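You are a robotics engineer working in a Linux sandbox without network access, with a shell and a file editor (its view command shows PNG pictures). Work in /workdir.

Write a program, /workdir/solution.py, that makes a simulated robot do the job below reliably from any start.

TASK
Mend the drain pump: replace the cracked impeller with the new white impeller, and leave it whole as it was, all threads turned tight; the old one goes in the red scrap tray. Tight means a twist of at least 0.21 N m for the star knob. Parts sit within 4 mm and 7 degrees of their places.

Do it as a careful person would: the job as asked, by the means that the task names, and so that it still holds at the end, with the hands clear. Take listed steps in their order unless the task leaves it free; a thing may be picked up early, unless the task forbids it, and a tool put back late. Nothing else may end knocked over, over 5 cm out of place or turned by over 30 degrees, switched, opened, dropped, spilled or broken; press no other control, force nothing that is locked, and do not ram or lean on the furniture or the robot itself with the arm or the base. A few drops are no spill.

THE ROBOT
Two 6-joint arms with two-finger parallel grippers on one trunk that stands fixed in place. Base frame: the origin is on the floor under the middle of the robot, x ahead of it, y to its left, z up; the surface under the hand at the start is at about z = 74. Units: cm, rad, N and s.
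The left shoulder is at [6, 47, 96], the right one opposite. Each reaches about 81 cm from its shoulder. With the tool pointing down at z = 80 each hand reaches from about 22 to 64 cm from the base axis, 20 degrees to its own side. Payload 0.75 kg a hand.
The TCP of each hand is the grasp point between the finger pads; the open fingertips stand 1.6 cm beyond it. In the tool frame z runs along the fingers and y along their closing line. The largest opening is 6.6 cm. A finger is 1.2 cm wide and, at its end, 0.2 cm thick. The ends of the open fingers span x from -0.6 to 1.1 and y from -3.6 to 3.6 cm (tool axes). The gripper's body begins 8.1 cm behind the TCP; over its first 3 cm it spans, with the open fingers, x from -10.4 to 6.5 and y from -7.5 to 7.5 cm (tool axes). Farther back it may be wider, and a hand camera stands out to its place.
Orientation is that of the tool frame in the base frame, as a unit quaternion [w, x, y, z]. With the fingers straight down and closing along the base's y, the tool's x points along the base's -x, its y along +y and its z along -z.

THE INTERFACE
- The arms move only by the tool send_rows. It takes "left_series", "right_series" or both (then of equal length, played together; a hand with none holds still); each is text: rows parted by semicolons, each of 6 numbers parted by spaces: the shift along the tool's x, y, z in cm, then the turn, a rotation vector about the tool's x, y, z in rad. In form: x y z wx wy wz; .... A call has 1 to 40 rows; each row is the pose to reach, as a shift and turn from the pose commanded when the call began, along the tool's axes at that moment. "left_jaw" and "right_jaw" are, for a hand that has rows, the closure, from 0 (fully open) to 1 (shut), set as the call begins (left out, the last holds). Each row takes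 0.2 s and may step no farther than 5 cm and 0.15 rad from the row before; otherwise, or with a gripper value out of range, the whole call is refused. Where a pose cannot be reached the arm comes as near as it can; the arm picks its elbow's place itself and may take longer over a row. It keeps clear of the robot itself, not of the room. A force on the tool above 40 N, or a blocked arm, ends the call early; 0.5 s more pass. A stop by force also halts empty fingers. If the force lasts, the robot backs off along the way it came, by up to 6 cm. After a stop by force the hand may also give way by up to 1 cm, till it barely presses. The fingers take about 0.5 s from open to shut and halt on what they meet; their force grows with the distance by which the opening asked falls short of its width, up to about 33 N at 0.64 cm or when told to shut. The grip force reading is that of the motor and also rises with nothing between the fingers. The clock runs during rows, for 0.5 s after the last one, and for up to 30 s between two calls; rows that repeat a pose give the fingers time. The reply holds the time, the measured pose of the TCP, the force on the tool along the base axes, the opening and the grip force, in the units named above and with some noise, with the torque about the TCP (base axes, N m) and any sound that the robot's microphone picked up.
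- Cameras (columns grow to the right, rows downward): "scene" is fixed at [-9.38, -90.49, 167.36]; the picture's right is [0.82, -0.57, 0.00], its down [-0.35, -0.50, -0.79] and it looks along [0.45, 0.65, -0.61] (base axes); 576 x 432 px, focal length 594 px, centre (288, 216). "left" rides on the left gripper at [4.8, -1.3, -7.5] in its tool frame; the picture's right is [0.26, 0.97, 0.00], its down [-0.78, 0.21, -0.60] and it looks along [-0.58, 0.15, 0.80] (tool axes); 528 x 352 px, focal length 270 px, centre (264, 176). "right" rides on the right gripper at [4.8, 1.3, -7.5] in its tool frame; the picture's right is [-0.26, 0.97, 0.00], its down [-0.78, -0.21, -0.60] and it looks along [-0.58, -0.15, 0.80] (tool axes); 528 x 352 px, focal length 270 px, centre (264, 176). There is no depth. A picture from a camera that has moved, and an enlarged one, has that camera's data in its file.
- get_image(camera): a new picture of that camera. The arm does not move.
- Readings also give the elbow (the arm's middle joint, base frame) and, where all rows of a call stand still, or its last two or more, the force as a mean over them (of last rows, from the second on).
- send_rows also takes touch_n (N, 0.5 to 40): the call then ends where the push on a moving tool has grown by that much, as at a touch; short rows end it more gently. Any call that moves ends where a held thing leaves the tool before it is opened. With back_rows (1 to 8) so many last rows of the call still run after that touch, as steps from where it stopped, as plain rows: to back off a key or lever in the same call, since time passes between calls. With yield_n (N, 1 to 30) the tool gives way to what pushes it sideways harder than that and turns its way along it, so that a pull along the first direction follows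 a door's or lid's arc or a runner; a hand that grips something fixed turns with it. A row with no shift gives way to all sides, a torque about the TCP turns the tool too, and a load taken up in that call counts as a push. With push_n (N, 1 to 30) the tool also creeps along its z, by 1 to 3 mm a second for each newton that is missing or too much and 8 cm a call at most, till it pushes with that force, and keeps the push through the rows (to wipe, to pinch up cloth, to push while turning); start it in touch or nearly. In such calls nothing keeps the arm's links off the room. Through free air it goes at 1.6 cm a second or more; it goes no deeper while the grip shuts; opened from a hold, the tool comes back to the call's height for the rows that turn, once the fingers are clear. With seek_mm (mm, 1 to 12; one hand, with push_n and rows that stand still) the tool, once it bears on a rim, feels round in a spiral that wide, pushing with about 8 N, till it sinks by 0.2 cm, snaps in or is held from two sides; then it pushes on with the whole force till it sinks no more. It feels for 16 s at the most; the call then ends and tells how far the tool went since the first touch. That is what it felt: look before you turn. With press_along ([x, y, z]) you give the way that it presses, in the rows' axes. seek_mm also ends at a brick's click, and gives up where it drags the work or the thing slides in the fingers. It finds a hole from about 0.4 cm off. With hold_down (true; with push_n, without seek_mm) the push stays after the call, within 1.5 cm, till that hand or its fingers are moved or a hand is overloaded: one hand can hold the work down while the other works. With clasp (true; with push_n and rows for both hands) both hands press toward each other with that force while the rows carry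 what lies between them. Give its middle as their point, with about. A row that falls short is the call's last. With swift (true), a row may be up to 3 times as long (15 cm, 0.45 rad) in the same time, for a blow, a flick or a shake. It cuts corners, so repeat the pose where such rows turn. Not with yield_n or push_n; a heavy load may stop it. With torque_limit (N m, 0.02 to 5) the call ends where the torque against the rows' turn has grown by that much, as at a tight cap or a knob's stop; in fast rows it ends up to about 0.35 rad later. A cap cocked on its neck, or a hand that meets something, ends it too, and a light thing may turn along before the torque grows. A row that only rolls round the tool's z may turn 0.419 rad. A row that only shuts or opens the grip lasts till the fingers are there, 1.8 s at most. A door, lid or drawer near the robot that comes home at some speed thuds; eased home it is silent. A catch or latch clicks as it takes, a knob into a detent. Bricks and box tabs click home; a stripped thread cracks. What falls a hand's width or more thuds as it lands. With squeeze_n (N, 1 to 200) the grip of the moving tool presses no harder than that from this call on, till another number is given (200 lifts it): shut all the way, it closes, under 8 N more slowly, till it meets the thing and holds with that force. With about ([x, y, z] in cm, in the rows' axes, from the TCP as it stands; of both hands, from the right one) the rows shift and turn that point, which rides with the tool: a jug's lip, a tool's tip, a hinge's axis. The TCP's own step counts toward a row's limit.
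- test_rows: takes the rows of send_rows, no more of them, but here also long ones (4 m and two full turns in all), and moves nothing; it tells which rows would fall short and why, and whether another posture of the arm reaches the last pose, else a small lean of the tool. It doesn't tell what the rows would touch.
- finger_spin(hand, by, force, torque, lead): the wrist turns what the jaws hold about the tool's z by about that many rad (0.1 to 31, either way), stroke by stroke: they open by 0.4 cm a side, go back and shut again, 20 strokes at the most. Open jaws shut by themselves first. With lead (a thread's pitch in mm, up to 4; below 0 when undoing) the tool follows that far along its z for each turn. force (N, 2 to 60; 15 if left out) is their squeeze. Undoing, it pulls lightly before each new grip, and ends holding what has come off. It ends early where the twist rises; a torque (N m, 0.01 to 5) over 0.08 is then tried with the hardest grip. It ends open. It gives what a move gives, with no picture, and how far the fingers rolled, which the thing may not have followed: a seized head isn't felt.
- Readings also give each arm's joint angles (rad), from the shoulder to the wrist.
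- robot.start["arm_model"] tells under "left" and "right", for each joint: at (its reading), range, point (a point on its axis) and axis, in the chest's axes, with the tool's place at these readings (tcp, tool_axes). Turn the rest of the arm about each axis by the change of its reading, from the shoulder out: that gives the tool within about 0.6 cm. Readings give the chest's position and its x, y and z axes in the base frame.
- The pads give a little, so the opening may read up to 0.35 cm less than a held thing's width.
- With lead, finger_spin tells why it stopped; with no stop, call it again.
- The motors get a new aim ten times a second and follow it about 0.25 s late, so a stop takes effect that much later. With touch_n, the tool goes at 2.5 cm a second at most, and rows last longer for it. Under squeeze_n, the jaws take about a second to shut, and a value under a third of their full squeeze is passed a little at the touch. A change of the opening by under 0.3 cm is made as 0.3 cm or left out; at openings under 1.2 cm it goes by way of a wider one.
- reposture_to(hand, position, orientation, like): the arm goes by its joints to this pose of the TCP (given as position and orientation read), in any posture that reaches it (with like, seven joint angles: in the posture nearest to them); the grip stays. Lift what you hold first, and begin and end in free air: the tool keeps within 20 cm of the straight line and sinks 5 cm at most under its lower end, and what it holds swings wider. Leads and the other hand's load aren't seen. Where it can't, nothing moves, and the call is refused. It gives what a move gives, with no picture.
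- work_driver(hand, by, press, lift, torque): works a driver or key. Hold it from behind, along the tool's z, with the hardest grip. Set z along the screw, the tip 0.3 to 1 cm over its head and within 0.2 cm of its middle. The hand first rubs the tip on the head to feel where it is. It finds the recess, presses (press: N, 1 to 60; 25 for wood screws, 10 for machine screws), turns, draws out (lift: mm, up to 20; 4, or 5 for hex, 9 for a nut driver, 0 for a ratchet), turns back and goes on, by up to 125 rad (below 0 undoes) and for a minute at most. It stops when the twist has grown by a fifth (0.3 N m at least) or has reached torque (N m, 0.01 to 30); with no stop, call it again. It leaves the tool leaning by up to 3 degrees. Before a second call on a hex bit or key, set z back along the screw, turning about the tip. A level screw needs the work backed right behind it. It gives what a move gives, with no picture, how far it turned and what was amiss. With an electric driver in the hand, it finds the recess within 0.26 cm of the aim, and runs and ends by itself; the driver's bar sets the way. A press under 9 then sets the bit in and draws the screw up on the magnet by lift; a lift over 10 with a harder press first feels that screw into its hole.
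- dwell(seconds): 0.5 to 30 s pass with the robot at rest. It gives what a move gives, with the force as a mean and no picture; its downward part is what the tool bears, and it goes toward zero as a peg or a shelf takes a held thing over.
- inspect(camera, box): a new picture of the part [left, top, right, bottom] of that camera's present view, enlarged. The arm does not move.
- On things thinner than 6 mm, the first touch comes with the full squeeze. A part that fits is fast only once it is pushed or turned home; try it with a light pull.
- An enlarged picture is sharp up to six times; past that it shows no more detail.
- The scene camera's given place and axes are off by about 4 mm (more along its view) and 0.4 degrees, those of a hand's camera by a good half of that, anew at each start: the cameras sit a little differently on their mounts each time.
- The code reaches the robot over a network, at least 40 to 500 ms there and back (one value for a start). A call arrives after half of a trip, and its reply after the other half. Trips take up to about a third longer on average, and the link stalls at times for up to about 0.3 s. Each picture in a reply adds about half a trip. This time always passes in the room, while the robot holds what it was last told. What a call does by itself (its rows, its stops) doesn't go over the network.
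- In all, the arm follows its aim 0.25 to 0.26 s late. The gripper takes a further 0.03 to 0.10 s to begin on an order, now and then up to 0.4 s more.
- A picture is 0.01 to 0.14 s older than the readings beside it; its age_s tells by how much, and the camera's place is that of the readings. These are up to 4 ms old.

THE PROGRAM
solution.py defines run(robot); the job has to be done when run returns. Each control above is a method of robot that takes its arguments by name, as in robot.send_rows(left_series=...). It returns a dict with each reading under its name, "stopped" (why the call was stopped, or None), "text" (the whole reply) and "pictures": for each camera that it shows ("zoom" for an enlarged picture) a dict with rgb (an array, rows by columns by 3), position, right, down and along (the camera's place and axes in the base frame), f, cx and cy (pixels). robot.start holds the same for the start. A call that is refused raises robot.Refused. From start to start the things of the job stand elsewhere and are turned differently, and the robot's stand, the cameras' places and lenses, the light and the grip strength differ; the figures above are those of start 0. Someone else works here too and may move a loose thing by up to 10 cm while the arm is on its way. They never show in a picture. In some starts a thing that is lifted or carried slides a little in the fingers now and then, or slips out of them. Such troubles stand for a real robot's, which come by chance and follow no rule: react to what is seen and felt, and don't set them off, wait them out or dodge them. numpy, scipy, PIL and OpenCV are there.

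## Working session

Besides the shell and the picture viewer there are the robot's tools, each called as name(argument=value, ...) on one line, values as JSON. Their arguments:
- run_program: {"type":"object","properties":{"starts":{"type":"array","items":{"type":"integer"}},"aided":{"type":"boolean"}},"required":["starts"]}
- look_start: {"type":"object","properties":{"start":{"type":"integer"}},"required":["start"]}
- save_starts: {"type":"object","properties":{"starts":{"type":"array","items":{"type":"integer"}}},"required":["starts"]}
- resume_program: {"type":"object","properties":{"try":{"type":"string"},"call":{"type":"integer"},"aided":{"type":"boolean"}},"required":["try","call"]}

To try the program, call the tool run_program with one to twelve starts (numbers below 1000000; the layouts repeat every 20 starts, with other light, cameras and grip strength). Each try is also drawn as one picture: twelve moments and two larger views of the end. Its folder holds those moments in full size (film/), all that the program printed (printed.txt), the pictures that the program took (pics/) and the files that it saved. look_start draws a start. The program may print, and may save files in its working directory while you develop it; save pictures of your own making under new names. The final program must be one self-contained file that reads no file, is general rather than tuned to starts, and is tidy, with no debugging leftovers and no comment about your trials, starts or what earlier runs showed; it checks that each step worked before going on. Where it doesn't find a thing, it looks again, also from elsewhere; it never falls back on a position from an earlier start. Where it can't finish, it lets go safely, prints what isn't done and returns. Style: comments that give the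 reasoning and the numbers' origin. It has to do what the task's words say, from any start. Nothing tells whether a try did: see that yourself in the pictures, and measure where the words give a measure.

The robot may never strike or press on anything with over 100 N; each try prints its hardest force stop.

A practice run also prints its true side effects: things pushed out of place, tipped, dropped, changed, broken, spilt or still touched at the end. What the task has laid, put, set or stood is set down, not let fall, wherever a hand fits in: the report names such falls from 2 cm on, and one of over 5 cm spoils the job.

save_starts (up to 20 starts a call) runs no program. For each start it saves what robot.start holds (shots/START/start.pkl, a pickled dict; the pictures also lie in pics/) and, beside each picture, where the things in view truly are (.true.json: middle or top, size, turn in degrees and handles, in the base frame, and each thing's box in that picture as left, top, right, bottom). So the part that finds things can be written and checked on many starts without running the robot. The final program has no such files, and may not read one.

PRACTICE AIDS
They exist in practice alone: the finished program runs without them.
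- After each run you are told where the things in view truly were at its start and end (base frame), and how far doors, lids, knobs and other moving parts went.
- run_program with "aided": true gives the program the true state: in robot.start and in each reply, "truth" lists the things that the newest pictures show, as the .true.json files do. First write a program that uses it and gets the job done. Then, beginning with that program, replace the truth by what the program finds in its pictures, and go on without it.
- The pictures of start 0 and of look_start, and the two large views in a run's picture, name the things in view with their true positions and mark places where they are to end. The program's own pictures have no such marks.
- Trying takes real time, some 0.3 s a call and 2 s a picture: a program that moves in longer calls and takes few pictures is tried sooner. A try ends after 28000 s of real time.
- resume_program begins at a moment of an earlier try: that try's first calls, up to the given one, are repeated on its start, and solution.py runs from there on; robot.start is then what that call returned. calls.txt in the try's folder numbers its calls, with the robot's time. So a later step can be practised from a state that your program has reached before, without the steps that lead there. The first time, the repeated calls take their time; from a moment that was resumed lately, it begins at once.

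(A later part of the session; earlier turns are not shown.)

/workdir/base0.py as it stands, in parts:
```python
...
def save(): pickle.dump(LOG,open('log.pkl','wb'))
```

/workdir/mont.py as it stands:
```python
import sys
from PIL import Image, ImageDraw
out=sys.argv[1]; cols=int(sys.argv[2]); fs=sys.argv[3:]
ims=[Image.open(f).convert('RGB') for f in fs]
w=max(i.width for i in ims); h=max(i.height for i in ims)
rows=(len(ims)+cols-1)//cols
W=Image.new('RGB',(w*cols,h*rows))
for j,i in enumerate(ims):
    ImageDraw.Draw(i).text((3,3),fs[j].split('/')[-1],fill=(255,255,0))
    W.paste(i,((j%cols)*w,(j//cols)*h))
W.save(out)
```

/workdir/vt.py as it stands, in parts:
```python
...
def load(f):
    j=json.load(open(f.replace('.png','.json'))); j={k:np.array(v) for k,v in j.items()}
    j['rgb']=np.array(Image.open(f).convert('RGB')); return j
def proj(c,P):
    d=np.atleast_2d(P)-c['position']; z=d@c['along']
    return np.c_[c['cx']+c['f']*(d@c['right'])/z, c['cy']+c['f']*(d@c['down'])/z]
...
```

run_program(starts=[16,7,14,19], aided=true)

```text
start 16: the program ran to its end; ended at 100 s after 84 calls; force stops 0; side effects: none; picture: runs/004_start16/film.png
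truly, at the start (base frame, cm): pump motor middle [49.0, -14.0, 77.5], turned -90.0 degrees; lint guard middle [49.0, -14.0, 80.7], turned -90.0 degrees; pump housing middle [47.6, -14.0, 82.6], turned -90.0 degrees; white impeller middle [53.0, -35.5, 75.8], turned -90.0 degrees; star knob middle [49.0, -8.3, 82.5], turned -90.0 degrees; star knob middle [49.0, -19.7, 82.5], turned -90.0 degrees; scrap top [53.0, 11.0, 74.4], turned -90.0 degrees; spares board middle [53.0, -39.0, 75.1], turned -90.0 degrees; red scrap tray middle [53.0, 11.0, 75.2], turned -90.0 degrees; drain pump leaflet middle [78.3, -22.8, 87.3], turned -91.0 degrees
truly, at the end (base frame, cm): pump motor middle [49.0, -14.0, 77.5], turned -90.0 degrees; lint guard middle [49.0, -14.0, 80.7], turned -90.0 degrees; pump housing middle [47.6, -14.0, 82.6], turned -90.0 degrees; white impeller middle [53.0, -35.5, 75.8], turned -90.0 degrees; star knob middle [49.0, -8.3, 82.5], turned -90.0 degrees; star knob middle [49.0, -19.7, 82.5], turned -90.0 degrees; scrap top [53.0, 11.0, 74.4], turned -90.0 degrees; spares board middle [53.0, -39.0, 75.1], turned -90.0 degrees; drain pump leaflet middle [78.3, -22.8, 87.3], turned -91.0 degrees; red scrap tray middle [53.0, 11.0, 75.2], turned -90.0 degrees
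0.16 -0.47] rot [-0.66  0.04 -0.2 ] F [ 3.3  3.6 -0.2] gap 6.58 q [ 0.756  0.269  0.     1.599 -0.265  1.051 -0.487] None
go [ 46.86 -12.52  92.32] err [-0.19 -0.06 -0.07] rot [-0.89 -0.26  0.71] F [-5.2 -4.7 -1.1] gap 6.58 q [ 0.707  0.686  0.     0.993 -0.014  1.471  1.159] None
go [ 46.45 -16.2   91.  ] err [ 0.07  0.22 -0.89] rot [-0.91  0.22 -0.03] F [ 4.   4.  -0.2] gap 6.58 q [ 0.668  0.553  0.     1.302 -0.042  1.216 -0.241] None
go [ 41.23 -14.25  95.22] err [ 0.31 -0.04 -0.63] rot [-0.79  0.23 -0.07] F [ 3.4  3.8 -0.2] gap 6.58 q [ 0.812  0.297  0.     1.588 -0.192  0.998  1.258] None
go [ 48.06 -17.82  97.48] err [-0.24  0.11 -0.07] rot [-0.32  0.04 -0.06] F [-4.8 -3.3 -1.3] gap 6.58 q [ 0.613  0.565  0.     1.028 -0.005  1.55  -0.695] None
go [ 39.92 -13.02  91.  ] err [ 0.34 -0.03  0.18] rot [-0.26 -0.53  0.21] F [2.4 1.3 1.9] gap 6.58 q [ 0.944  0.325  0.     1.726 -0.546  0.852  1.422] None
go [ 43.28 -15.64  93.02] err [-0.29 -0.1  -0.04] rot [-0.26 -0.06 -0.03] F [-3.5 -2.6 -1.4] gap 6.58 q [ 0.827  0.374  0.     1.539 -0.351  1.082 -0.11 ] None
go [ 45.93 -15.02  97.72] err [-0.18  0.01 -0.13] rot [-0.85 -0.41  0.92] F [-4.8 -3.8 -2.7] gap 6.58 q [ 0.684  0.567  0.     1.023 -0.017  1.557  0.264] None
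go [ 44.05 -14.12  91.96] err [ 0.16 -0.15 -0.74] rot [-0.64  0.73  0.36] F [ 3.5  4.3 -1.2] gap 6.58 q [ 0.77   0.511  0.     1.34  -0.168  1.216  0.429] None
go [ 45.94 -19.63  96.24] err [ 0.28 -0.05 -0.66] rot [-0.96 -0.09  0.11] F [4.9 2.6 0.7] gap 6.58 q [0.501 0.374 0.    1.431 0.25  1.208 0.337] None
go [ 45.89 -15.57  96.52] err [-0.06 -0.18 -0.02] rot [-0.15  0.07 -0.63] F [-5.2 -3.7 -1.2] gap 6.58 q [ 0.665  0.548  0.     1.089 -0.002  1.506 -0.038] None
go [ 45.09 -14.4   94.74] err [ 0.24 -0.16 -0.89] rot [-0.89  0.57 -0.15] F [5.2 4.  0.6] gap 6.58 q [ 0.726  0.538  0.     1.201 -0.094  1.36   0.267] None
go [ 42.01 -16.58  97.67] err [ 0.37 -0.01 -0.72] rot [-0.7   0.35 -0.86] F [4.3 3.2 0. ] gap 6.58 q [ 0.791  0.326  0.     1.454 -0.239  1.237 -0.223] None
go [ 47.56 -17.83  96.87] err [-0.22 -0.24 -0.02] rot [-0.55 -0.41 -0.21] F [-3.7 -3.5 -0.7] gap 6.58 q [ 0.616  0.539  0.     1.094 -0.014  1.508 -0.644] None
go [ 38.29 -16.37  95.71] err [ 0.25 -0.08 -0.5 ] rot [-1.    0.16  0.15] F [3.1 2.3 0.3] gap 6.58 q [ 0.85   0.134  0.     1.827 -0.291  0.846  1.093] None
go [ 43.03 -18.07  97.67] err [-0.28 -0.02 -0.02] rot [-0.29 -0.43  0.02] F [-4.1 -3.2 -0.6] gap 6.58 q [ 0.693  0.293  0.     1.466 -0.066  1.237  0.162] None

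start 7: the program ran to its end; ended at 125 s after 84 calls; force stops 0; side effects: none; picture: runs/004_start7/film.png
truly, at the start (base frame, cm): pump motor middle [49.0, -9.0, 77.5], turned -90.0 degrees; pump housing middle [47.6, -9.0, 82.6], turned -90.0 degrees; white impeller middle [53.0, -30.9, 75.8], turned -91.0 degrees; star knob middle [49.0, -3.3, 82.5], turned -90.0 degrees; star knob middle [49.0, -14.7, 82.5], turned -90.0 degrees; scrap top [53.0, 16.0, 74.4], turned -90.0 degrees; red scrap tray middle [53.0, 16.0, 75.2], turned -90.0 degrees
truly, at the end (base frame, cm): pump motor middle [49.0, -9.0, 77.5], turned -90.0 degrees; pump housing middle [47.6, -9.0, 82.6], turned -90.0 degrees; white impeller middle [53.0, -30.9, 75.8], turned -91.0 degrees; star knob middle [49.0, -3.3, 82.5], turned -90.0 degrees; star knob middle [49.0, -14.7, 82.5], turned -90.0 degrees; scrap top [53.0, 16.0, 74.4], turned -90.0 degrees; spares board middle [52.9, -34.4, 75.1], turned -91.0 degrees; red scrap tray middle [53.0, 16.0, 75.2], turned -90.0 degrees; drain pump leaflet middle [77.7, -2.1, 87.3], turned -96.0 degrees
[ 43.2  -13.25  96.12] err [-0.05  0.32 -0.69] rot [-0.6   0.53 -0.26] F [3.3 4.2 0.1] gap 6.55 q [ 0.838  0.389  0.     1.419 -0.267  1.133 -0.417] None
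go [46.86 -7.52 92.32] err [-0.25  0.24  0.  ] rot [-0.28  0.3   0.82] F [-6.4 -6.1 -0.4] gap 6.55 q [0.775 0.887 0.    0.62  0.    1.642 1.222] None
go [ 46.45 -11.2   91.  ] err [-0.16  0.28 -0.97] rot [-0.69  1.09 -0.27] F [ 4.6  4.8 -0.5] gap 6.55 q [ 0.742  0.677  0.     1.084 -0.033  1.321 -0.168] None
go [41.23 -9.25 95.22] err [ 0.29 -0.05 -0.75] rot [-0.71  0.8   0.11] F [ 3.6  3.9 -0.1] gap 6.55 q [ 0.88   0.424  0.     1.393 -0.19   1.084  1.312] None
go [ 48.06 -12.82  97.48] err [-0.31  0.16 -0.05] rot [ 0.06  0.48 -0.22] F [-4.9 -3.8 -1. ] gap 6.55 q [ 0.686  0.726  0.     0.747  0.005  1.676 -0.618] None
go [39.92 -8.02 91.  ] err [0.27 0.08 0.33] rot [0.3  0.13 0.12] F [0.9 0.9 1.4] gap 6.55 q [ 1.005  0.447  0.     1.52  -0.51   0.948  1.426] None
go [ 43.28 -10.64  93.02] err [-0.28  0.04  0.  ] rot [ 0.15 -0.08  0.04] F [-3.4 -4.  -1.7] gap 6.55 q [ 0.895  0.499  0.     1.332 -0.34   1.176 -0.073] None
go [ 45.93 -10.02  97.72] err [-0.12  0.05 -0.06] rot [-0.25  0.07  0.67] F [-6.4 -5.7 -2.8] gap 6.55 q [ 0.75   0.744  0.     0.709 -0.002  1.696  0.333] None
go [44.05 -9.12 91.96] err [-0.06  0.2  -0.94] rot [-0.36  1.13  0.24] F [4.8 4.3 0.2] gap 6.55 q [ 0.843  0.653  0.     1.101 -0.159  1.326  0.485] None
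go [ 45.94 -14.63  96.24] err [ 0.15  0.2  -0.73] rot [-0.65  0.65 -0.13] F [ 5.5  3.7 -0.6] gap 6.55 q [0.593 0.469 0.    1.279 0.244 1.246 0.447] None
go [ 45.89 -10.57  96.52] err [ 0.04 -0.19 -0.05] rot [ 0.09  0.4  -0.53] F [-5.7 -4.4 -1.7] gap 6.55 q [0.735 0.709 0.    0.812 0.005 1.625 0.031] None
go [45.09 -9.4  94.74] err [ 0.25 -0.05 -0.97] rot [-0.7   1.21  0.08] F [4.9 4.6 1. ] gap 6.55 q [ 0.792  0.693  0.     0.932 -0.084  1.484  0.321] None
go [ 42.01 -11.58  97.67] err [ 0.25  0.08 -0.73] rot [-0.48  0.89 -0.9 ] F [4.5 3.8 0.9] gap 6.55 q [ 0.862  0.457  0.     1.246 -0.23   1.33  -0.173] None
go [ 47.56 -12.83  96.87] err [-0.1   0.01 -0.1 ] rot [-0.14  0.18 -0.53] F [-4.7 -4.1 -1.3] gap 6.55 q [ 0.689  0.696  0.     0.824 -0.002  1.627 -0.565] None
go [ 38.29 -11.37  95.71] err [ 0.26 -0.06 -0.59] rot [-0.44  0.62 -0.17] F [ 3.6  3.4 -0.7] gap 6.55 q [ 0.925  0.255  0.     1.66  -0.297  0.911  1.162] None
go [ 43.03 -13.07  97.67] err [-0.29 -0.01 -0.03] rot [ 0.32 -0.02 -0.03] F [-4.3 -3.7 -0.8] gap 6.55 q [ 0.77   0.41   0.     1.288 -0.065  1.302  0.237] None

start 14: the program ran to its end; ended at 85 s after 84 calls; force stops 0; side effects: none; picture: runs/004_start14/film.png
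truly, at the start (base frame, cm): pump motor middle [49.0, -9.0, 77.5], turned -90.0 degrees; pump housing middle [47.6, -9.0, 82.6], turned -90.0 degrees; white impeller middle [53.0, -30.5, 75.8], turned -90.0 degrees; star knob middle [49.0, -3.3, 82.5], turned -90.0 degrees; star knob middle [49.0, -14.7, 82.5], turned -90.0 degrees; scrap top [51.4, 20.8, 74.4], turned -78.0 degrees; red scrap tray middle [51.4, 20.8, 75.2], turned -78.0 degrees; spares board middle [53.0, -34.0, 75.1], turned -90.0 degrees
truly, at the end (base frame, cm): pump motor middle [49.0, -9.0, 77.5], turned -90.0 degrees; pump housing middle [47.6, -9.0, 82.6], turned -90.0 degrees; white impeller middle [53.0, -30.5, 75.8], turned -90.0 degrees; star knob middle [49.0, -3.3, 82.5], turned -90.0 degrees; star knob middle [49.0, -14.7, 82.5], turned -90.0 degrees; spares board middle [53.0, -34.0, 75.1], turned -90.0 degrees; red scrap tray middle [51.4, 20.8, 75.2], turned -78.0 degrees; drain pump leaflet middle [77.9, -19.4, 87.3], turned -83.0 degrees
ne
go [ 43.2  -13.25  96.12] err [ 0.01  0.16 -0.76] rot [-0.41  0.68 -0.3 ] F [4.3 4.2 0.8] gap 6.61 q [ 0.831  0.387  0.     1.426 -0.262  1.126 -0.424] None
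go [46.86 -7.52 92.32] err [-0.15  0.07  0.03] rot [-0.03  0.36  0.71] F [-5.8 -5.5 -0.6] gap 6.61 q [0.77  0.88  0.    0.63  0.003 1.637 1.218] None
go [ 46.45 -11.2   91.  ] err [-0.15  0.22 -1.02] rot [-0.64  1.25 -0.41] F [ 4.3  5.1 -0.5] gap 6.61 q [ 0.742  0.675  0.     1.087 -0.031  1.319 -0.166] None
go [41.23 -9.25 95.22] err [ 0.15 -0.   -0.78] rot [-0.75  0.68  0.21] F [ 3.2  3.9 -0.6] gap 6.61 q [ 0.883  0.421  0.     1.4   -0.194  1.079  1.316] None
go [ 48.06 -12.82  97.48] err [-0.15  0.08  0.04] rot [ 0.32  0.53 -0.22] F [-5.6 -5.  -2.1] gap 6.61 q [ 0.682  0.726  0.     0.742  0.009  1.679 -0.623] None
go [39.92 -8.02 91.  ] err [0.21 0.15 0.24] rot [ 0.25 -0.09  0.23] F [0.6 0.3 0.8] gap 6.61 q [ 1.007  0.449  0.     1.524 -0.515  0.942  1.431] None
go [ 43.28 -10.64  93.02] err [-0.22 -0.08  0.11] rot [ 0.31 -0.03 -0.35] F [-2.7 -3.4 -0.7] gap 6.61 q [ 0.894  0.496  0.     1.332 -0.339  1.176 -0.068] None
go [ 45.93 -10.02  97.72] err [-0.13 -0.1   0.13] rot [-0.11 -0.02  0.45] F [-5.  -5.1 -1.8] gap 6.61 q [ 0.749  0.733  0.     0.723 -0.002  1.689  0.337] None
go [44.05 -9.12 91.96] err [-0.02 -0.04 -0.89] rot [-0.42  1.35  0.36] F [5.2 4.5 0.2] gap 6.61 q [ 0.838  0.649  0.     1.107 -0.155  1.328  0.478] None
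go [ 45.94 -14.63  96.24] err [ 0.23 -0.03 -0.88] rot [-0.64  0.67 -0.25] F [4.1 4.2 1. ] gap 6.61 q [0.59  0.469 0.    1.286 0.243 1.243 0.443] None
go [ 45.89 -10.57  96.52] err [-0.06 -0.09  0.05] rot [ 0.27  0.59 -0.63] F [-5.7 -4.6 -0.8] gap 6.61 q [0.737 0.709 0.    0.808 0.01  1.63  0.033] None
go [45.09 -9.4  94.74] err [ 0.13 -0.01 -1.05] rot [-0.47  1.16  0.34] F [5.1 5.4 0.8] gap 6.61 q [ 0.794  0.688  0.     0.942 -0.082  1.477  0.318] None
go [ 42.01 -11.58  97.67] err [ 0.19  0.08 -0.76] rot [-0.47  0.88 -1.  ] F [4.  4.3 0.5] gap 6.61 q [ 0.862  0.457  0.     1.248 -0.229  1.328 -0.171] None
go [ 47.56 -12.83  96.87] err [ 0.08 -0.22  0.05] rot [ 0.16 -0.02 -0.37] F [-6.  -4.1 -1.6] gap 6.61 q [ 0.684  0.695  0.     0.822  0.     1.627 -0.572] None
go [ 38.29 -11.37  95.71] err [ 0.15  0.09 -0.56] rot [-0.42  0.58  0.3 ] F [3.7 4.7 0.3] gap 6.61 q [ 0.929  0.253  0.     1.66  -0.295  0.911  1.155] None
go [ 43.03 -13.07  97.67] err [-0.2 -0.1  0.1] rot [ 0.24 -0.04 -0.4 ] F [-4.1 -3.8 -0.7] gap 6.61 q [ 0.768  0.408  0.     1.285 -0.065  1.307  0.239] None

start 19: the program ran to its end; ended at 83 s after 84 calls; force stops 0; side effects: none; picture: runs/004_start19/film.png
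truly, at the start (base frame, cm): pump motor middle [49.0, -14.0, 77.5], turned -90.0 degrees; pump housing middle [47.6, -14.0, 82.6], turned -90.0 degrees; white impeller middle [53.0, -35.5, 75.8], turned -90.0 degrees; star knob middle [49.0, -8.3, 82.5], turned -90.0 degrees; star knob middle [49.0, -19.7, 82.5], turned -90.0 degrees; scrap top [53.0, 11.0, 74.4], turned -90.0 degrees; red scrap tray middle [53.0, 11.0, 75.2], turned -90.0 degrees; spares board middle [53.0, -39.0, 75.1], turned -90.0 degrees
truly, at the end (base frame, cm): pump motor middle [49.0, -14.0, 77.5], turned -90.0 degrees; pump housing middle [47.6, -14.0, 82.6], turned -90.0 degrees; white impeller middle [53.0, -35.5, 75.8], turned -90.0 degrees; star knob middle [49.0, -8.3, 82.5], turned -90.0 degrees; star knob middle [49.0, -19.7, 82.5], turned -90.0 degrees; spares board middle [53.0, -39.0, 75.1], turned -90.0 degrees; drain pump leaflet middle [78.9, -15.4, 87.3], turned -87.0 degrees; red scrap tray middle [53.0, 11.0, 75.2], turned -90.0 degrees
 [-0.01  0.19 -0.56] rot [-0.52  0.44 -0.25] F [3.3 3.8 0. ] gap 6.57 q [ 0.756  0.269  0.     1.6   -0.258  1.051 -0.489] None
go [ 46.86 -12.52  92.32] err [-0.29  0.03 -0.06] rot [-0.42  0.22  0.71] F [-4.9 -3.5 -0.6] gap 6.57 q [ 0.705  0.686  0.     0.991 -0.003  1.473  1.155] None
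go [ 46.45 -16.2   91.  ] err [-0.08  0.26 -0.8 ] rot [-0.74  0.94 -0.42] F [4.9 3.9 0. ] gap 6.57 q [ 0.667  0.553  0.     1.297 -0.031  1.23  -0.239] None
go [ 41.23 -14.25  95.22] err [ 0.19 -0.08 -0.6 ] rot [-0.75  0.56  0.07] F [2.9 3.6 0.4] gap 6.57 q [ 0.808  0.295  0.     1.59  -0.182  1.002  1.248] None
go [ 48.06 -17.82  97.48] err [-0.24  0.13 -0.09] rot [-0.19  0.43 -0.15] F [-6.3 -3.1 -1.9] gap 6.57 q [ 0.611  0.571  0.     1.021  0.002  1.557 -0.695] None
go [ 39.92 -13.02  91.  ] err [0.3  0.09 0.33] rot [ 0.25 -0.45  0.1 ] F [1.  1.  1.3] gap 6.57 q [ 0.944  0.323  0.     1.723 -0.538  0.852  1.421] None
go [ 43.28 -15.64  93.02] err [-0.27 -0.05 -0.05] rot [-0.15  0.08 -0.44] F [-3.8 -2.2 -0.6] gap 6.57 q [ 0.826  0.377  0.     1.532 -0.346  1.087 -0.108] None
go [ 45.93 -15.02  97.72] err [-0.12 -0.11 -0.05] rot [-0.31 -0.18  0.7 ] F [-4.7 -3.5 -1.7] gap 6.57 q [ 0.677  0.564  0.     1.025 -0.005  1.555  0.26 ] None
go [ 44.05 -14.12  91.96] err [ 0.08  0.17 -0.78] rot [-0.57  0.97  0.36] F [ 4.4  4.3 -0.9] gap 6.57 q [ 0.775  0.518  0.     1.33  -0.162  1.223  0.429] None
go [ 45.94 -19.63  96.24] err [ 0.27  0.06 -0.7 ] rot [-0.5   0.33 -0.29] F [ 4.6  2.9 -0.4] gap 6.57 q [0.499 0.377 0.    1.429 0.26  1.208 0.339] None
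go [ 45.89 -15.57  96.52] err [-0.09 -0.14 -0.03] rot [-0.12  0.32 -0.63] F [-4.3 -3.9 -1.4] gap 6.57 q [ 0.665  0.552  0.     1.086  0.002  1.511 -0.037] None
go [ 45.09 -14.4   94.74] err [ 0.25 -0.01 -0.88] rot [-0.55  1.01  0.23] F [5.2 4.4 1. ] gap 6.57 q [ 0.724  0.543  0.     1.19  -0.082  1.368  0.258] None
go [ 42.01 -16.58  97.67] err [ 0.19 -0.03 -0.69] rot [-0.32  0.59 -0.81] F [4.1 3.7 0.9] gap 6.57 q [ 0.789  0.321  0.     1.459 -0.229  1.234 -0.227] None
go [ 47.56 -17.83  96.87] err [-0.22 -0.1  -0.12] rot [-0.3   0.21 -0.37] F [-4.9 -3.9 -1.9] gap 6.57 q [ 0.614  0.546  0.     1.084 -0.002  1.517 -0.644] None
go [ 38.29 -16.37  95.71] err [ 0.16  0.02 -0.43] rot [-0.54  0.48  0.27] F [2.8 2.7 0.4] gap 6.57 q [ 0.848  0.133  0.     1.826 -0.276  0.846  1.08 ] None
go [ 43.03 -18.07  97.67] err [-0.24 -0.08 -0.09] rot [-0.05  0.11 -0.31] F [-4.3 -1.9 -0.9] gap 6.57 q [ 0.688  0.295  0.     1.464 -0.058  1.241  0.159] None
```

```bash
cd /workdir; python3 mont.py m0.png 3 $(for s in 16 7 14; do ls runs/004_start$s/pics/*zoom.png | head -1; done) $(for s in 16 7 14; do ls runs/004_start$s/pics/*zoom.png | tail -1; done); python3 mont.py m1.png 3 $(ls runs/004_start14/pics/*right.png | sed -n '2,5p')  $(ls runs/004_start14/pics/*left.png | sed -n '2p;5p')
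```

```text
(no output)
```

View /workdir/m0.png

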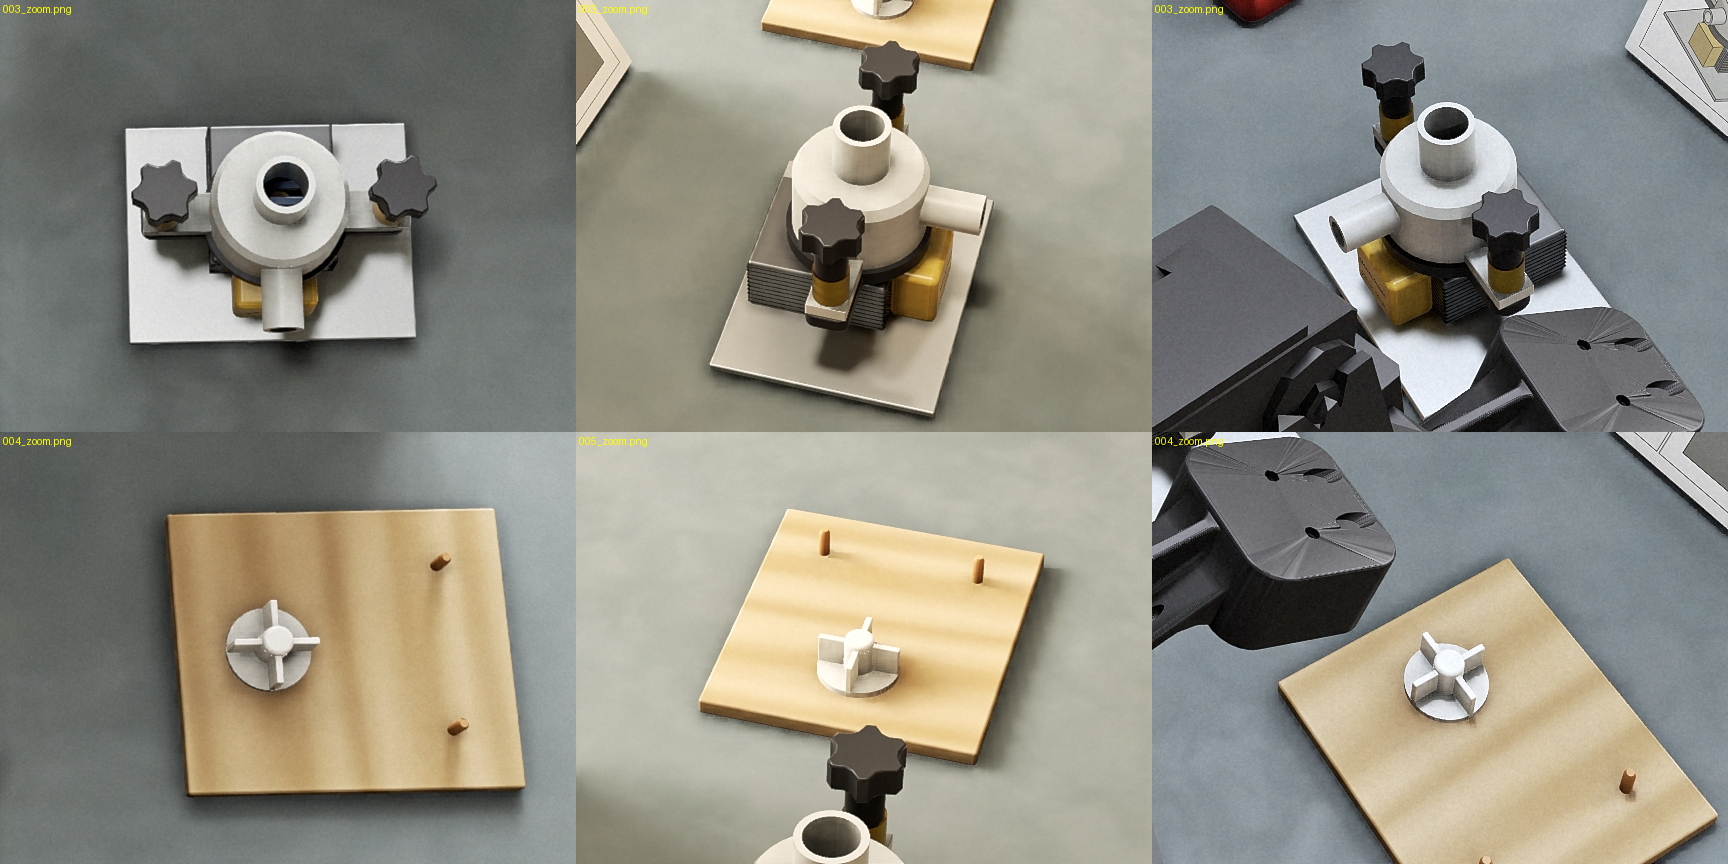

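View /workdir/m1.png

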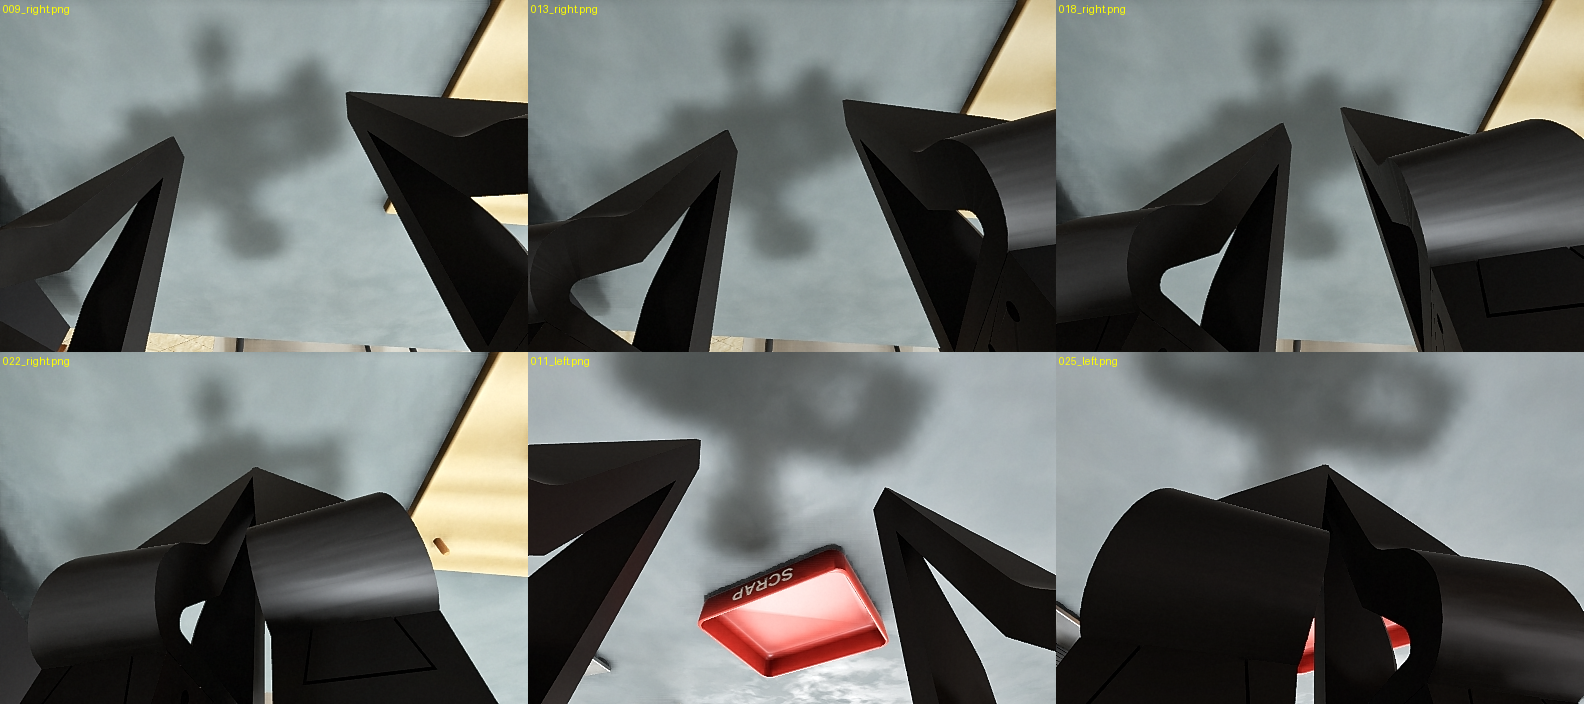

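```bash
mkdir -p /workdir/src; cd /workdir; cat > src/a_geom.py <<'E'
import cv2
import numpy as np
from scipy.spatial.transform import Rotation

# ---------------------------------------------------------------------------
# Poses: 4 x 4 matrices, lengths in cm.
# ---------------------------------------------------------------------------

UP = np.array([0.0, 0.0, 1.0])


def turn(vector):
    return cv2.Rodrigues(np.asarray(vector, float))[0]


def turn_vector(matrix):
    return Rotation.from_matrix(matrix[:3, :3]).as_rotvec()


def pose(place=(0, 0, 0), axes=None):
    result = np.eye(4)
    result[:3, 3] = place
    if axes is not None:
        result[:3, :3] = axes
    return result


def standing(place, yaw=0.0):
    return pose(place, turn([0, 0, yaw]))


def nudge(six):
    """The pose for a shift and a rotation vector."""
    return pose(six[:3], turn(six[3:]))


def as_six(matrix):
    return np.r_[matrix[:3, 3], turn_vector(matrix)]


def inverse(matrix):
    return pose(-matrix[:3, :3].T @ matrix[:3, 3], matrix[:3, :3].T)


def carry(matrix, points):
    return np.asarray(points, float) @ matrix[:3, :3].T + matrix[:3, 3]


def shifted(matrix, shift):
    return pose(matrix[:3, 3] + shift, matrix[:3, :3])


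def norm(vectors):
    return np.linalg.norm(vectors, axis=-1)


def unit(vectors):
    return vectors / (norm(vectors)[..., None] + 1e-12)


def yaw_of(matrix):
    return np.arctan2(matrix[1, 0] - matrix[0, 1], matrix[0, 0] + matrix[1, 1])


def tilt_of(matrix):
    return np.arccos(np.clip(matrix[2, 2], -1, 1))


def wrap(angle, period=2 * np.pi):
    return (angle + period / 2) % period - period / 2


# ---------------------------------------------------------------------------
# Shapes: convex solids that hide what is behind them, and edges to look for.
# ---------------------------------------------------------------------------

def ring(radius, z, x=0.0, y=0.0, count=32):
    angles = np.arange(count) * 2 * np.pi / count
    return np.c_[x + radius * np.cos(angles), y + radius * np.sin(angles), np.full(count, z)]


def loop(corners):
    return np.stack([corners, np.roll(corners, -1, 0)], 1)


def line(*corners):
    corners = np.array(corners, float)
    return np.stack([corners[:-1], corners[1:]], 1)


class Solid:
    """The body between two like outlines. `show` names the edges that a picture
    shows: l(ow outline), h(igh outline), s(ides; of a round body its two flanks)."""

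    def __init__(self, low, high, show="lhs", round_=False):
        self.low, self.high = np.asarray(low, float), np.asarray(high, float)
        self.show, self.round = show, round_
        middle = (self.low.mean(0) + self.high.mean(0)) / 2
        along = np.roll(self.low + self.high, -1, 0) - self.low - self.high
        cap = np.cross(along[0], along[len(along) // 4 or 1])
        normals = unit(np.vstack([np.cross(along, self.high - self.low), cap, cap]))
        anchors = np.vstack([self.low, self.low[0], self.high[0]])
        normals *= np.sign(((anchors - middle) * normals).sum(1))[:, None]
        self.normals, self.offsets = normals, (normals * anchors).sum(1)
        self.middle, self.reach = middle, norm(np.vstack([self.low, self.high]) - middle).max()

    def edges(self, eye):
        found = [loop(outline) for key, outline in (("l", self.low), ("h", self.high))
                 if key in self.show]
        if "s" in self.show:
            sides = np.stack([self.low, self.high], 1)
            if self.round:
                facing = self.normals[:-2] @ eye > self.offsets[:-2]
                sides = sides[facing != np.roll(facing, 1)]
            found.append(sides)
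        return np.concatenate(found) if found else np.zeros((0, 2, 3))

    def hides(self, eye, points):
        """Which points lie in or behind it; it is shaved by 0.15 mm to spare its own edges."""
        rays = points - eye
        share = np.clip(rays @ (self.middle - eye) / (rays * rays).sum(1), 0, 1)
        near = np.flatnonzero(norm(eye + share[:, None] * rays - self.middle) < self.reach)
        slope = rays[near] @ self.normals.T
        cut = (self.offsets - 0.015 - self.normals @ eye) / np.where(slope == 0, 1e-12, slope)
        enter = np.where(slope < 0, cut, 0).max(1, initial=0)
        leave = np.where(slope >= 0, cut, 1).min(1, initial=1)
        hidden = np.zeros(len(points), bool)
        hidden[near] = enter < leave
        return hidden


def drum(radius, z0, z1, x=0.0, y=0.0, top_radius=None, show="lhs"):
    return Solid(ring(radius, z0, x, y), ring(top_radius or radius, z1, x, y), show, True)


def block(x0, x1, y0, y1, z0, z1, show="lhs"):
    corners = np.array([[x0, y0], [x1, y0], [x1, y1], [x0, y1]])
    return Solid(np.c_[corners, [z0] * 4], np.c_[corners, [z1] * 4], show)


def placed(solid, matrix):
    return Solid(carry(matrix, solid.low), carry(matrix, solid.high), solid.show, solid.round)


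class Shape:
    """Solids, and further edges (bores, ribs) that belong to none of them."""

    def __init__(self, solids, marks=()):
        self.solids, self.marks = list(solids), list(marks)

    def edges(self, eye):
        return np.concatenate([solid.edges(eye) for solid in self.solids] + self.marks)

    def hides(self, eye, points):
        hidden = np.zeros(len(points), bool)
        for solid in self.solids:
            hidden |= solid.hides(eye, points)
        return hidden

    def at(self, matrix):
        return Shape([placed(solid, matrix) for solid in self.solids],
                     [carry(matrix, mark) for mark in self.marks])

    def __add__(self, other):
        return Shape(self.solids + other.solids, self.marks + other.marks)
E
cat > src/b_view.py <<'E'


# ---------------------------------------------------------------------------
# Pictures: fitting a shape's edges to the edges in a picture.
# ---------------------------------------------------------------------------

def lookup(image, spots):
    """Values between pixels; a pixel's middle lies at +0.5."""
    flat = (spots.reshape(-1, 2) - 0.5).astype(np.float32)
    count = len(flat)
    grid = np.resize(flat, (-(-count // 512) or 1, 512, 2))
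    values = cv2.remap(image, grid, None, cv2.INTER_LINEAR, borderMode=cv2.BORDER_CONSTANT)
    return values.reshape((-1,) + image.shape[2:])[:count].reshape(spots.shape[:-1] + image.shape[2:])


class View:
    """One picture. Things are placed in its camera's frame (x right, y down, z ahead)."""

    def __init__(self, picture):
        self.rgb = np.asarray(picture["rgb"], np.uint8)
        self.focal = float(picture["f"])
        self.centre = np.array([picture["cx"], picture["cy"]], float)
        self.size = np.array(self.rgb.shape[1::-1])
        axes = np.array([picture["right"], picture["down"], picture["along"]], float).T
        self.given = pose(picture["position"], Rotation.from_matrix(axes).as_matrix())
        self.blocked = np.zeros(self.rgb.shape[:2], np.float32)
        # The square root of the brightness lifts the edges between dark parts.
        self.tone = np.sqrt(self.rgb.astype(np.float32) + 12) * 22
        self.fields = {}

    def project(self, points):
        return self.centre + self.focal * points[..., :2] / np.maximum(points[..., 2:], 0.3)

    def rays(self, spots):
        flat = (np.asarray(spots, float) - self.centre) / self.focal
        return np.concatenate([flat, np.ones(flat.shape[:-1] + (1,))], -1)

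    def usable(self, spots):
        inside = ((spots > 3) & (spots < self.size - 3)).all(-1)
        return inside & (lookup(self.blocked, spots) < 0.1)

    def edge_field(self, blur):
        """Per pixel, the cosine and sine of twice the edge's normal, times a strength that
        levels off at 1: a faint, true edge then counts nearly like a bright one."""
        if blur not in self.fields:
            soft = cv2.GaussianBlur(self.tone, (0, 0), 0.9)
            gx, gy = cv2.Sobel(soft, -1, 1, 0) / 8, cv2.Sobel(soft, -1, 0, 1) / 8
            power = (gx * gx + gy * gy).mean(2)
            field = np.dstack([(gx * gx - gy * gy).mean(2), 2 * (gx * gy).mean(2)])
            field = field / (power + 16)[..., None] * (self.blocked < 0.1)[..., None]
            self.fields[blur] = cv2.GaussianBlur(field, (0, 0), blur) * np.float32(max(1, blur / 1.5))
        return self.fields[blur]

    def outline(self, shape, where, others=(), spacing=3.0, clip=True):
        """Points on the shape's visible edges, in its own frame, with the edges' directions."""
        eye = inverse(where)[:3, 3]
        edges = shape.edges(eye)
        ends = carry(where, edges)
        lengths = norm(np.diff(self.project(ends), axis=1))[:, 0] * (ends[..., 2].min(1) > 1)
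        bounds = np.r_[0, np.cumsum(np.minimum(lengths, 1500))]
        stations = np.arange(spacing / 2, bounds[-1], spacing)
        index = np.searchsorted(bounds, stations) - 1
        share = (stations - bounds[index]) / np.diff(bounds)[index]
        runs = edges[index, 1] - edges[index, 0]
        points = edges[index, 0] + share[:, None] * runs
        if clip:
            keep = self.usable(self.project(carry(where, points)))
            points, runs = points[keep], runs[keep]
        keep = ~shape.hides(eye, points)
        for other, other_where in others:
            back = inverse(other_where)
            keep &= ~other.hides(back[:3, 3], carry(back @ where, points))
        return points[keep], unit(runs[keep])

    def spots_and_normals(self, where, points, runs):
        spots = self.project(carry(where, points))
        along = unit(self.project(carry(where, points + 0.02 * runs)) - spots)
        return spots, along[..., ::-1] * [1, -1]

    def agreement(self, spots, normals, blur):
        """Per spot, how well an edge of the picture runs that way (-1 to 1)."""
        field = lookup(self.edge_field(blur), spots)
        nx, ny = normals[..., 0], normals[..., 1]
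        return field[..., 0] * (nx * nx - ny * ny) + field[..., 1] * 2 * nx * ny

    def nearest_edges(self, spots, normals, width):
        """Per spot, the distance along its normal to the likeliest edge, and a weight."""
        steps = np.arange(-np.ceil(2 * width + 2), np.ceil(2 * width + 2) + 0.1, 0.5)
        across = spots[:, None] + steps[None, :, None] * normals[:, None]
        along = (normals[:, ::-1] * [1, -1])[:, None]
        profile = sum(lookup(self.tone, across + k * along) for k in (-1.5, -0.5, 0.5, 1.5)) / 4
        slope = np.zeros(profile.shape[:2])
        slope[:, 2:-2] = norm(profile[:, 4:] + profile[:, 3:-1] - profile[:, 1:-3] - profile[:, :-4]) / 5.2
        before, here, after = slope[:, 2:-4], slope[:, 3:-3], slope[:, 4:-2]
        strength = here ** 2 / (here ** 2 + 25) * ((here > before) & (here >= after))
        strength *= self.usable(across[:, 3:-3])
        # A sharpened picture has faint echoes beside each true edge.
        strength *= np.minimum(1, 2 * here / (cv2.dilate(here, np.ones((1, 11))) + 1e-6)) ** 2
        best = np.argmax(strength * np.exp(-0.5 * (steps[3:-3] / width) ** 2), 1)
        pick = np.arange(len(spots)), best
        bend = np.minimum(before[pick] - 2 * here[pick] + after[pick], -1e-6)
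        fine = np.clip(0.25 * (before[pick] - after[pick]) / bend, -0.25, 0.25)
        return steps[3:-3][best] + fine, strength[pick]

    def fit(self, shape, where, spread, others=(), widths=(4, 2.5, 1.5, 1, 1), prior=None):
        """Refines a shape's pose. `spread` is how far the pose may be off `prior` along and
        about the shape's own axes (six standard deviations, or their covariance)."""
        spread = np.asarray(spread, float)
        stiffness = np.diag(spread ** -2) if spread.ndim == 1 else np.linalg.inv(spread)
        prior = where if prior is None else prior
        for width in widths:
            points, runs = self.outline(shape, where, others)
            if len(points) < 8:
                return Fit(where, np.zeros((6, 6)), 0.0, 0)
            spots, normals = self.spots_and_normals(where, points, runs)
            distance, strength = self.nearest_edges(spots, normals, width)
            goals = spots + distance[:, None] * normals
            for _ in range(4):
                seen = carry(where, points)
                miss = ((goals - self.project(seen)) * normals).sum(1)
                pull = np.c_[normals, -(normals * seen[:, :2]).sum(1) / seen[:, 2]]
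                pull = (pull * self.focal / seen[:, 2:]) @ where[:3, :3]
                rows = np.c_[pull, np.cross(points, pull)]
                # Neighbouring points err alike, so each counts as good to 1.5 px only.
                weight = strength / (1 + (miss / (0.7 * width)) ** 2) ** 2 / 1.5 ** 2
                information = rows.T @ (rows * weight[:, None])
                off = as_six(inverse(prior) @ where)
                step = np.linalg.solve(information + stiffness, rows.T @ (weight * miss) - stiffness @ off)
                where = where @ nudge(step)
        hits = strength * (np.abs(miss) < 1.2)
        return Fit(where, information, hits.mean(), len(hits))


class Fit:
    """A pose in the camera's frame, how firmly the picture pins it, which share of the
    outline was found, and how many points the outline had."""

    def __init__(self, where, information, share, count):
        self.where, self.information, self.share, self.count = where, information, share, count
E
cat > dev.py <<'E'
import pickle, glob, json
from PIL import Image
for _f in ['a_geom','b_view']:
    exec(open(f'/workdir/src/{_f}.py').read())
def loadpic(f):
    j=json.load(open(f.replace('.png','.json'))); j['rgb']=np.array(Image.open(f).convert('RGB')); return j
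def overlay(v,items,S=2,crop=None,gamma=1.0):
    im=cv2.resize((255*(v.rgb/255.)**gamma).astype(np.uint8),None,fx=S,fy=S,interpolation=cv2.INTER_CUBIC)
    for k,(sh,w) in enumerate(items):
        P,T=v.outline(sh,w,[it for j,it in enumerate(items) if j!=k],spacing=2.5 if S>=2 else 4)
        if not len(P): continue
        sp,n=v.spots_and_normals(w,P,T); d,s=v.nearest_edges(sp,n,1)
        for u,dd,ss in zip(sp,d,s):
            col=(0,255,0) if abs(dd)<1.2 and ss>0.3 else (255,0,0)
            cv2.circle(im,tuple(np.round((u*S-0.5)*16).astype(int)),12,col,-1,cv2.LINE_AA,4)
    if crop is not None: im=im[int(crop[1]*S):int(crop[3]*S),int(crop[0]*S):int(crop[2]*S)]
    return im
def grid(ims,cols,out='/workdir/m0.png'):
    h=max(i.shape[0] for i in ims); w=max(i.shape[1] for i in ims)
    W=np.zeros((h*((len(ims)+cols-1)//cols),w*cols,3),np.uint8)
    for j,i in enumerate(ims): W[(j//cols)*h:(j//cols)*h+i.shape[0],(j%cols)*w:(j%cols)*w+i.shape[1]]=i
    Image.fromarray(W).save(out)
def shiftsearch(v,sh,where,R=40,blur=2.0,step=1.5):
    P,T=v.outline(sh,where,spacing=5,clip=False); sp,n=v.spots_and_normals(where,P,T)
    g=np.arange(-R,R+.1,step); G=np.stack(np.meshgrid(g,g),-1).reshape(-1,2)
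    sc=np.concatenate([v.agreement(sp[None]+G[i:i+500,None],n[None],blur).sum(1) for i in range(0,len(G),500)])
    d=G[np.argmax(sc)]; c=sp.mean(0)
    a,b=unit(v.rays(c)),unit(v.rays(c+d))
    return pose(axes=turn(np.cross(a,b)))@where
E
cat > g1.py <<'E'
from dev import *
G=dict(pt=0.3,cx0=-2.6,cx1=4.2,cy=3.0,cz=3.6,yx=-5.2,yy=2.1,yz=3.9,fr=3.6,fz0=4.6,fz1=5.3,ex=1.1,ey=6.7,ez0=5.5,ez1=6.0,br=3.4,bz=9.0,br2=3.0,bz2=9.4,ir=1.3,ir2=1.0,iz=11.9,oz=7.8,orad=1.0,ox=-6.2,kr=0.85,kz0=6.0,kz1=7.6,kz2=9.9,kz3=11.1,ay=6.6,ax=0.9)
def model(G):
    g=type('g',(),G)
    S=[block(-5.8,5.8,-7.5,7.5,0,g.pt,'h'),block(g.cx0,g.cx1,-g.cy,g.cy,g.pt,g.cz),block(g.yx,g.cx0,-g.yy,g.yy,g.pt,g.yz),
       drum(g.fr,g.fz0,g.fz1),block(-g.ax,g.ax,-g.ay,g.ay,g.fz0,g.fz1),block(-g.ex,g.ex,-g.ey,g.ey,g.ez0,g.ez1),drum(g.br,g.fz1,g.bz),drum(g.br,g.bz,g.bz2,top_radius=g.br2,show='hs'),drum(g.ir,g.bz2,g.iz),
       placed(drum(g.orad,3,-g.ox),pose([0,0,g.oz],turn([0,-np.pi/2,0])))]
    for y in (-5.7,5.7):
        S+=[drum(g.kr,g.kz0,g.kz1,0,y),drum(g.kr,g.kz1,g.kz2,0,y,show='s'),drum(1.5,g.kz2,g.kz3,0,y,show='')]
    return Shape(S,[loop(ring(g.ir2,g.iz))])
if __name__=='__main__':
    ims=[]
    for s in (16,7,14,19):
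        L=pickle.load(open(f'runs/004_start{s}/log.pkl','rb')); P=L[0][2]
        v=View([l for l in L if l[0]=='scene'][0][1]['pictures']['zoom'])
        sh=model(G); w=inverse(v.given)@pose(P)
        w=shiftsearch(v,sh,w)
        f=v.fit(sh,w,[1,1,1,.01,.01,.01]); print(f.share,f.count,as_six(v.given@f.where))
        ims.append(overlay(v,[(sh,f.where)],2,(90,20,470,420),0.7))
    grid(ims,2)
E
python3 g1.py
```

```text
0.6697332153987653 1254 [ 4.91445589e+01 -1.33343411e+01  7.40905814e+01 -2.79022518e-04
 -2.05083882e-02  3.79206305e-03]
0.5334610026439723 1246 [ 4.91921619e+01 -8.31618239e+00  7.40206387e+01 -1.83667553e-03
 -1.77090103e-02  2.57770200e-03]
0.4034807847302027 1228 [ 4.94209148e+01 -9.34508686e+00  7.41167956e+01  4.57661322e-03
 -9.20662528e-03 -6.91593701e-03]
0.21897877329516147 1218 [ 4.93093617e+01 -1.40813627e+01  7.41687560e+01  6.51879391e-03
 -1.47905979e-02  2.66766058e-03]
```

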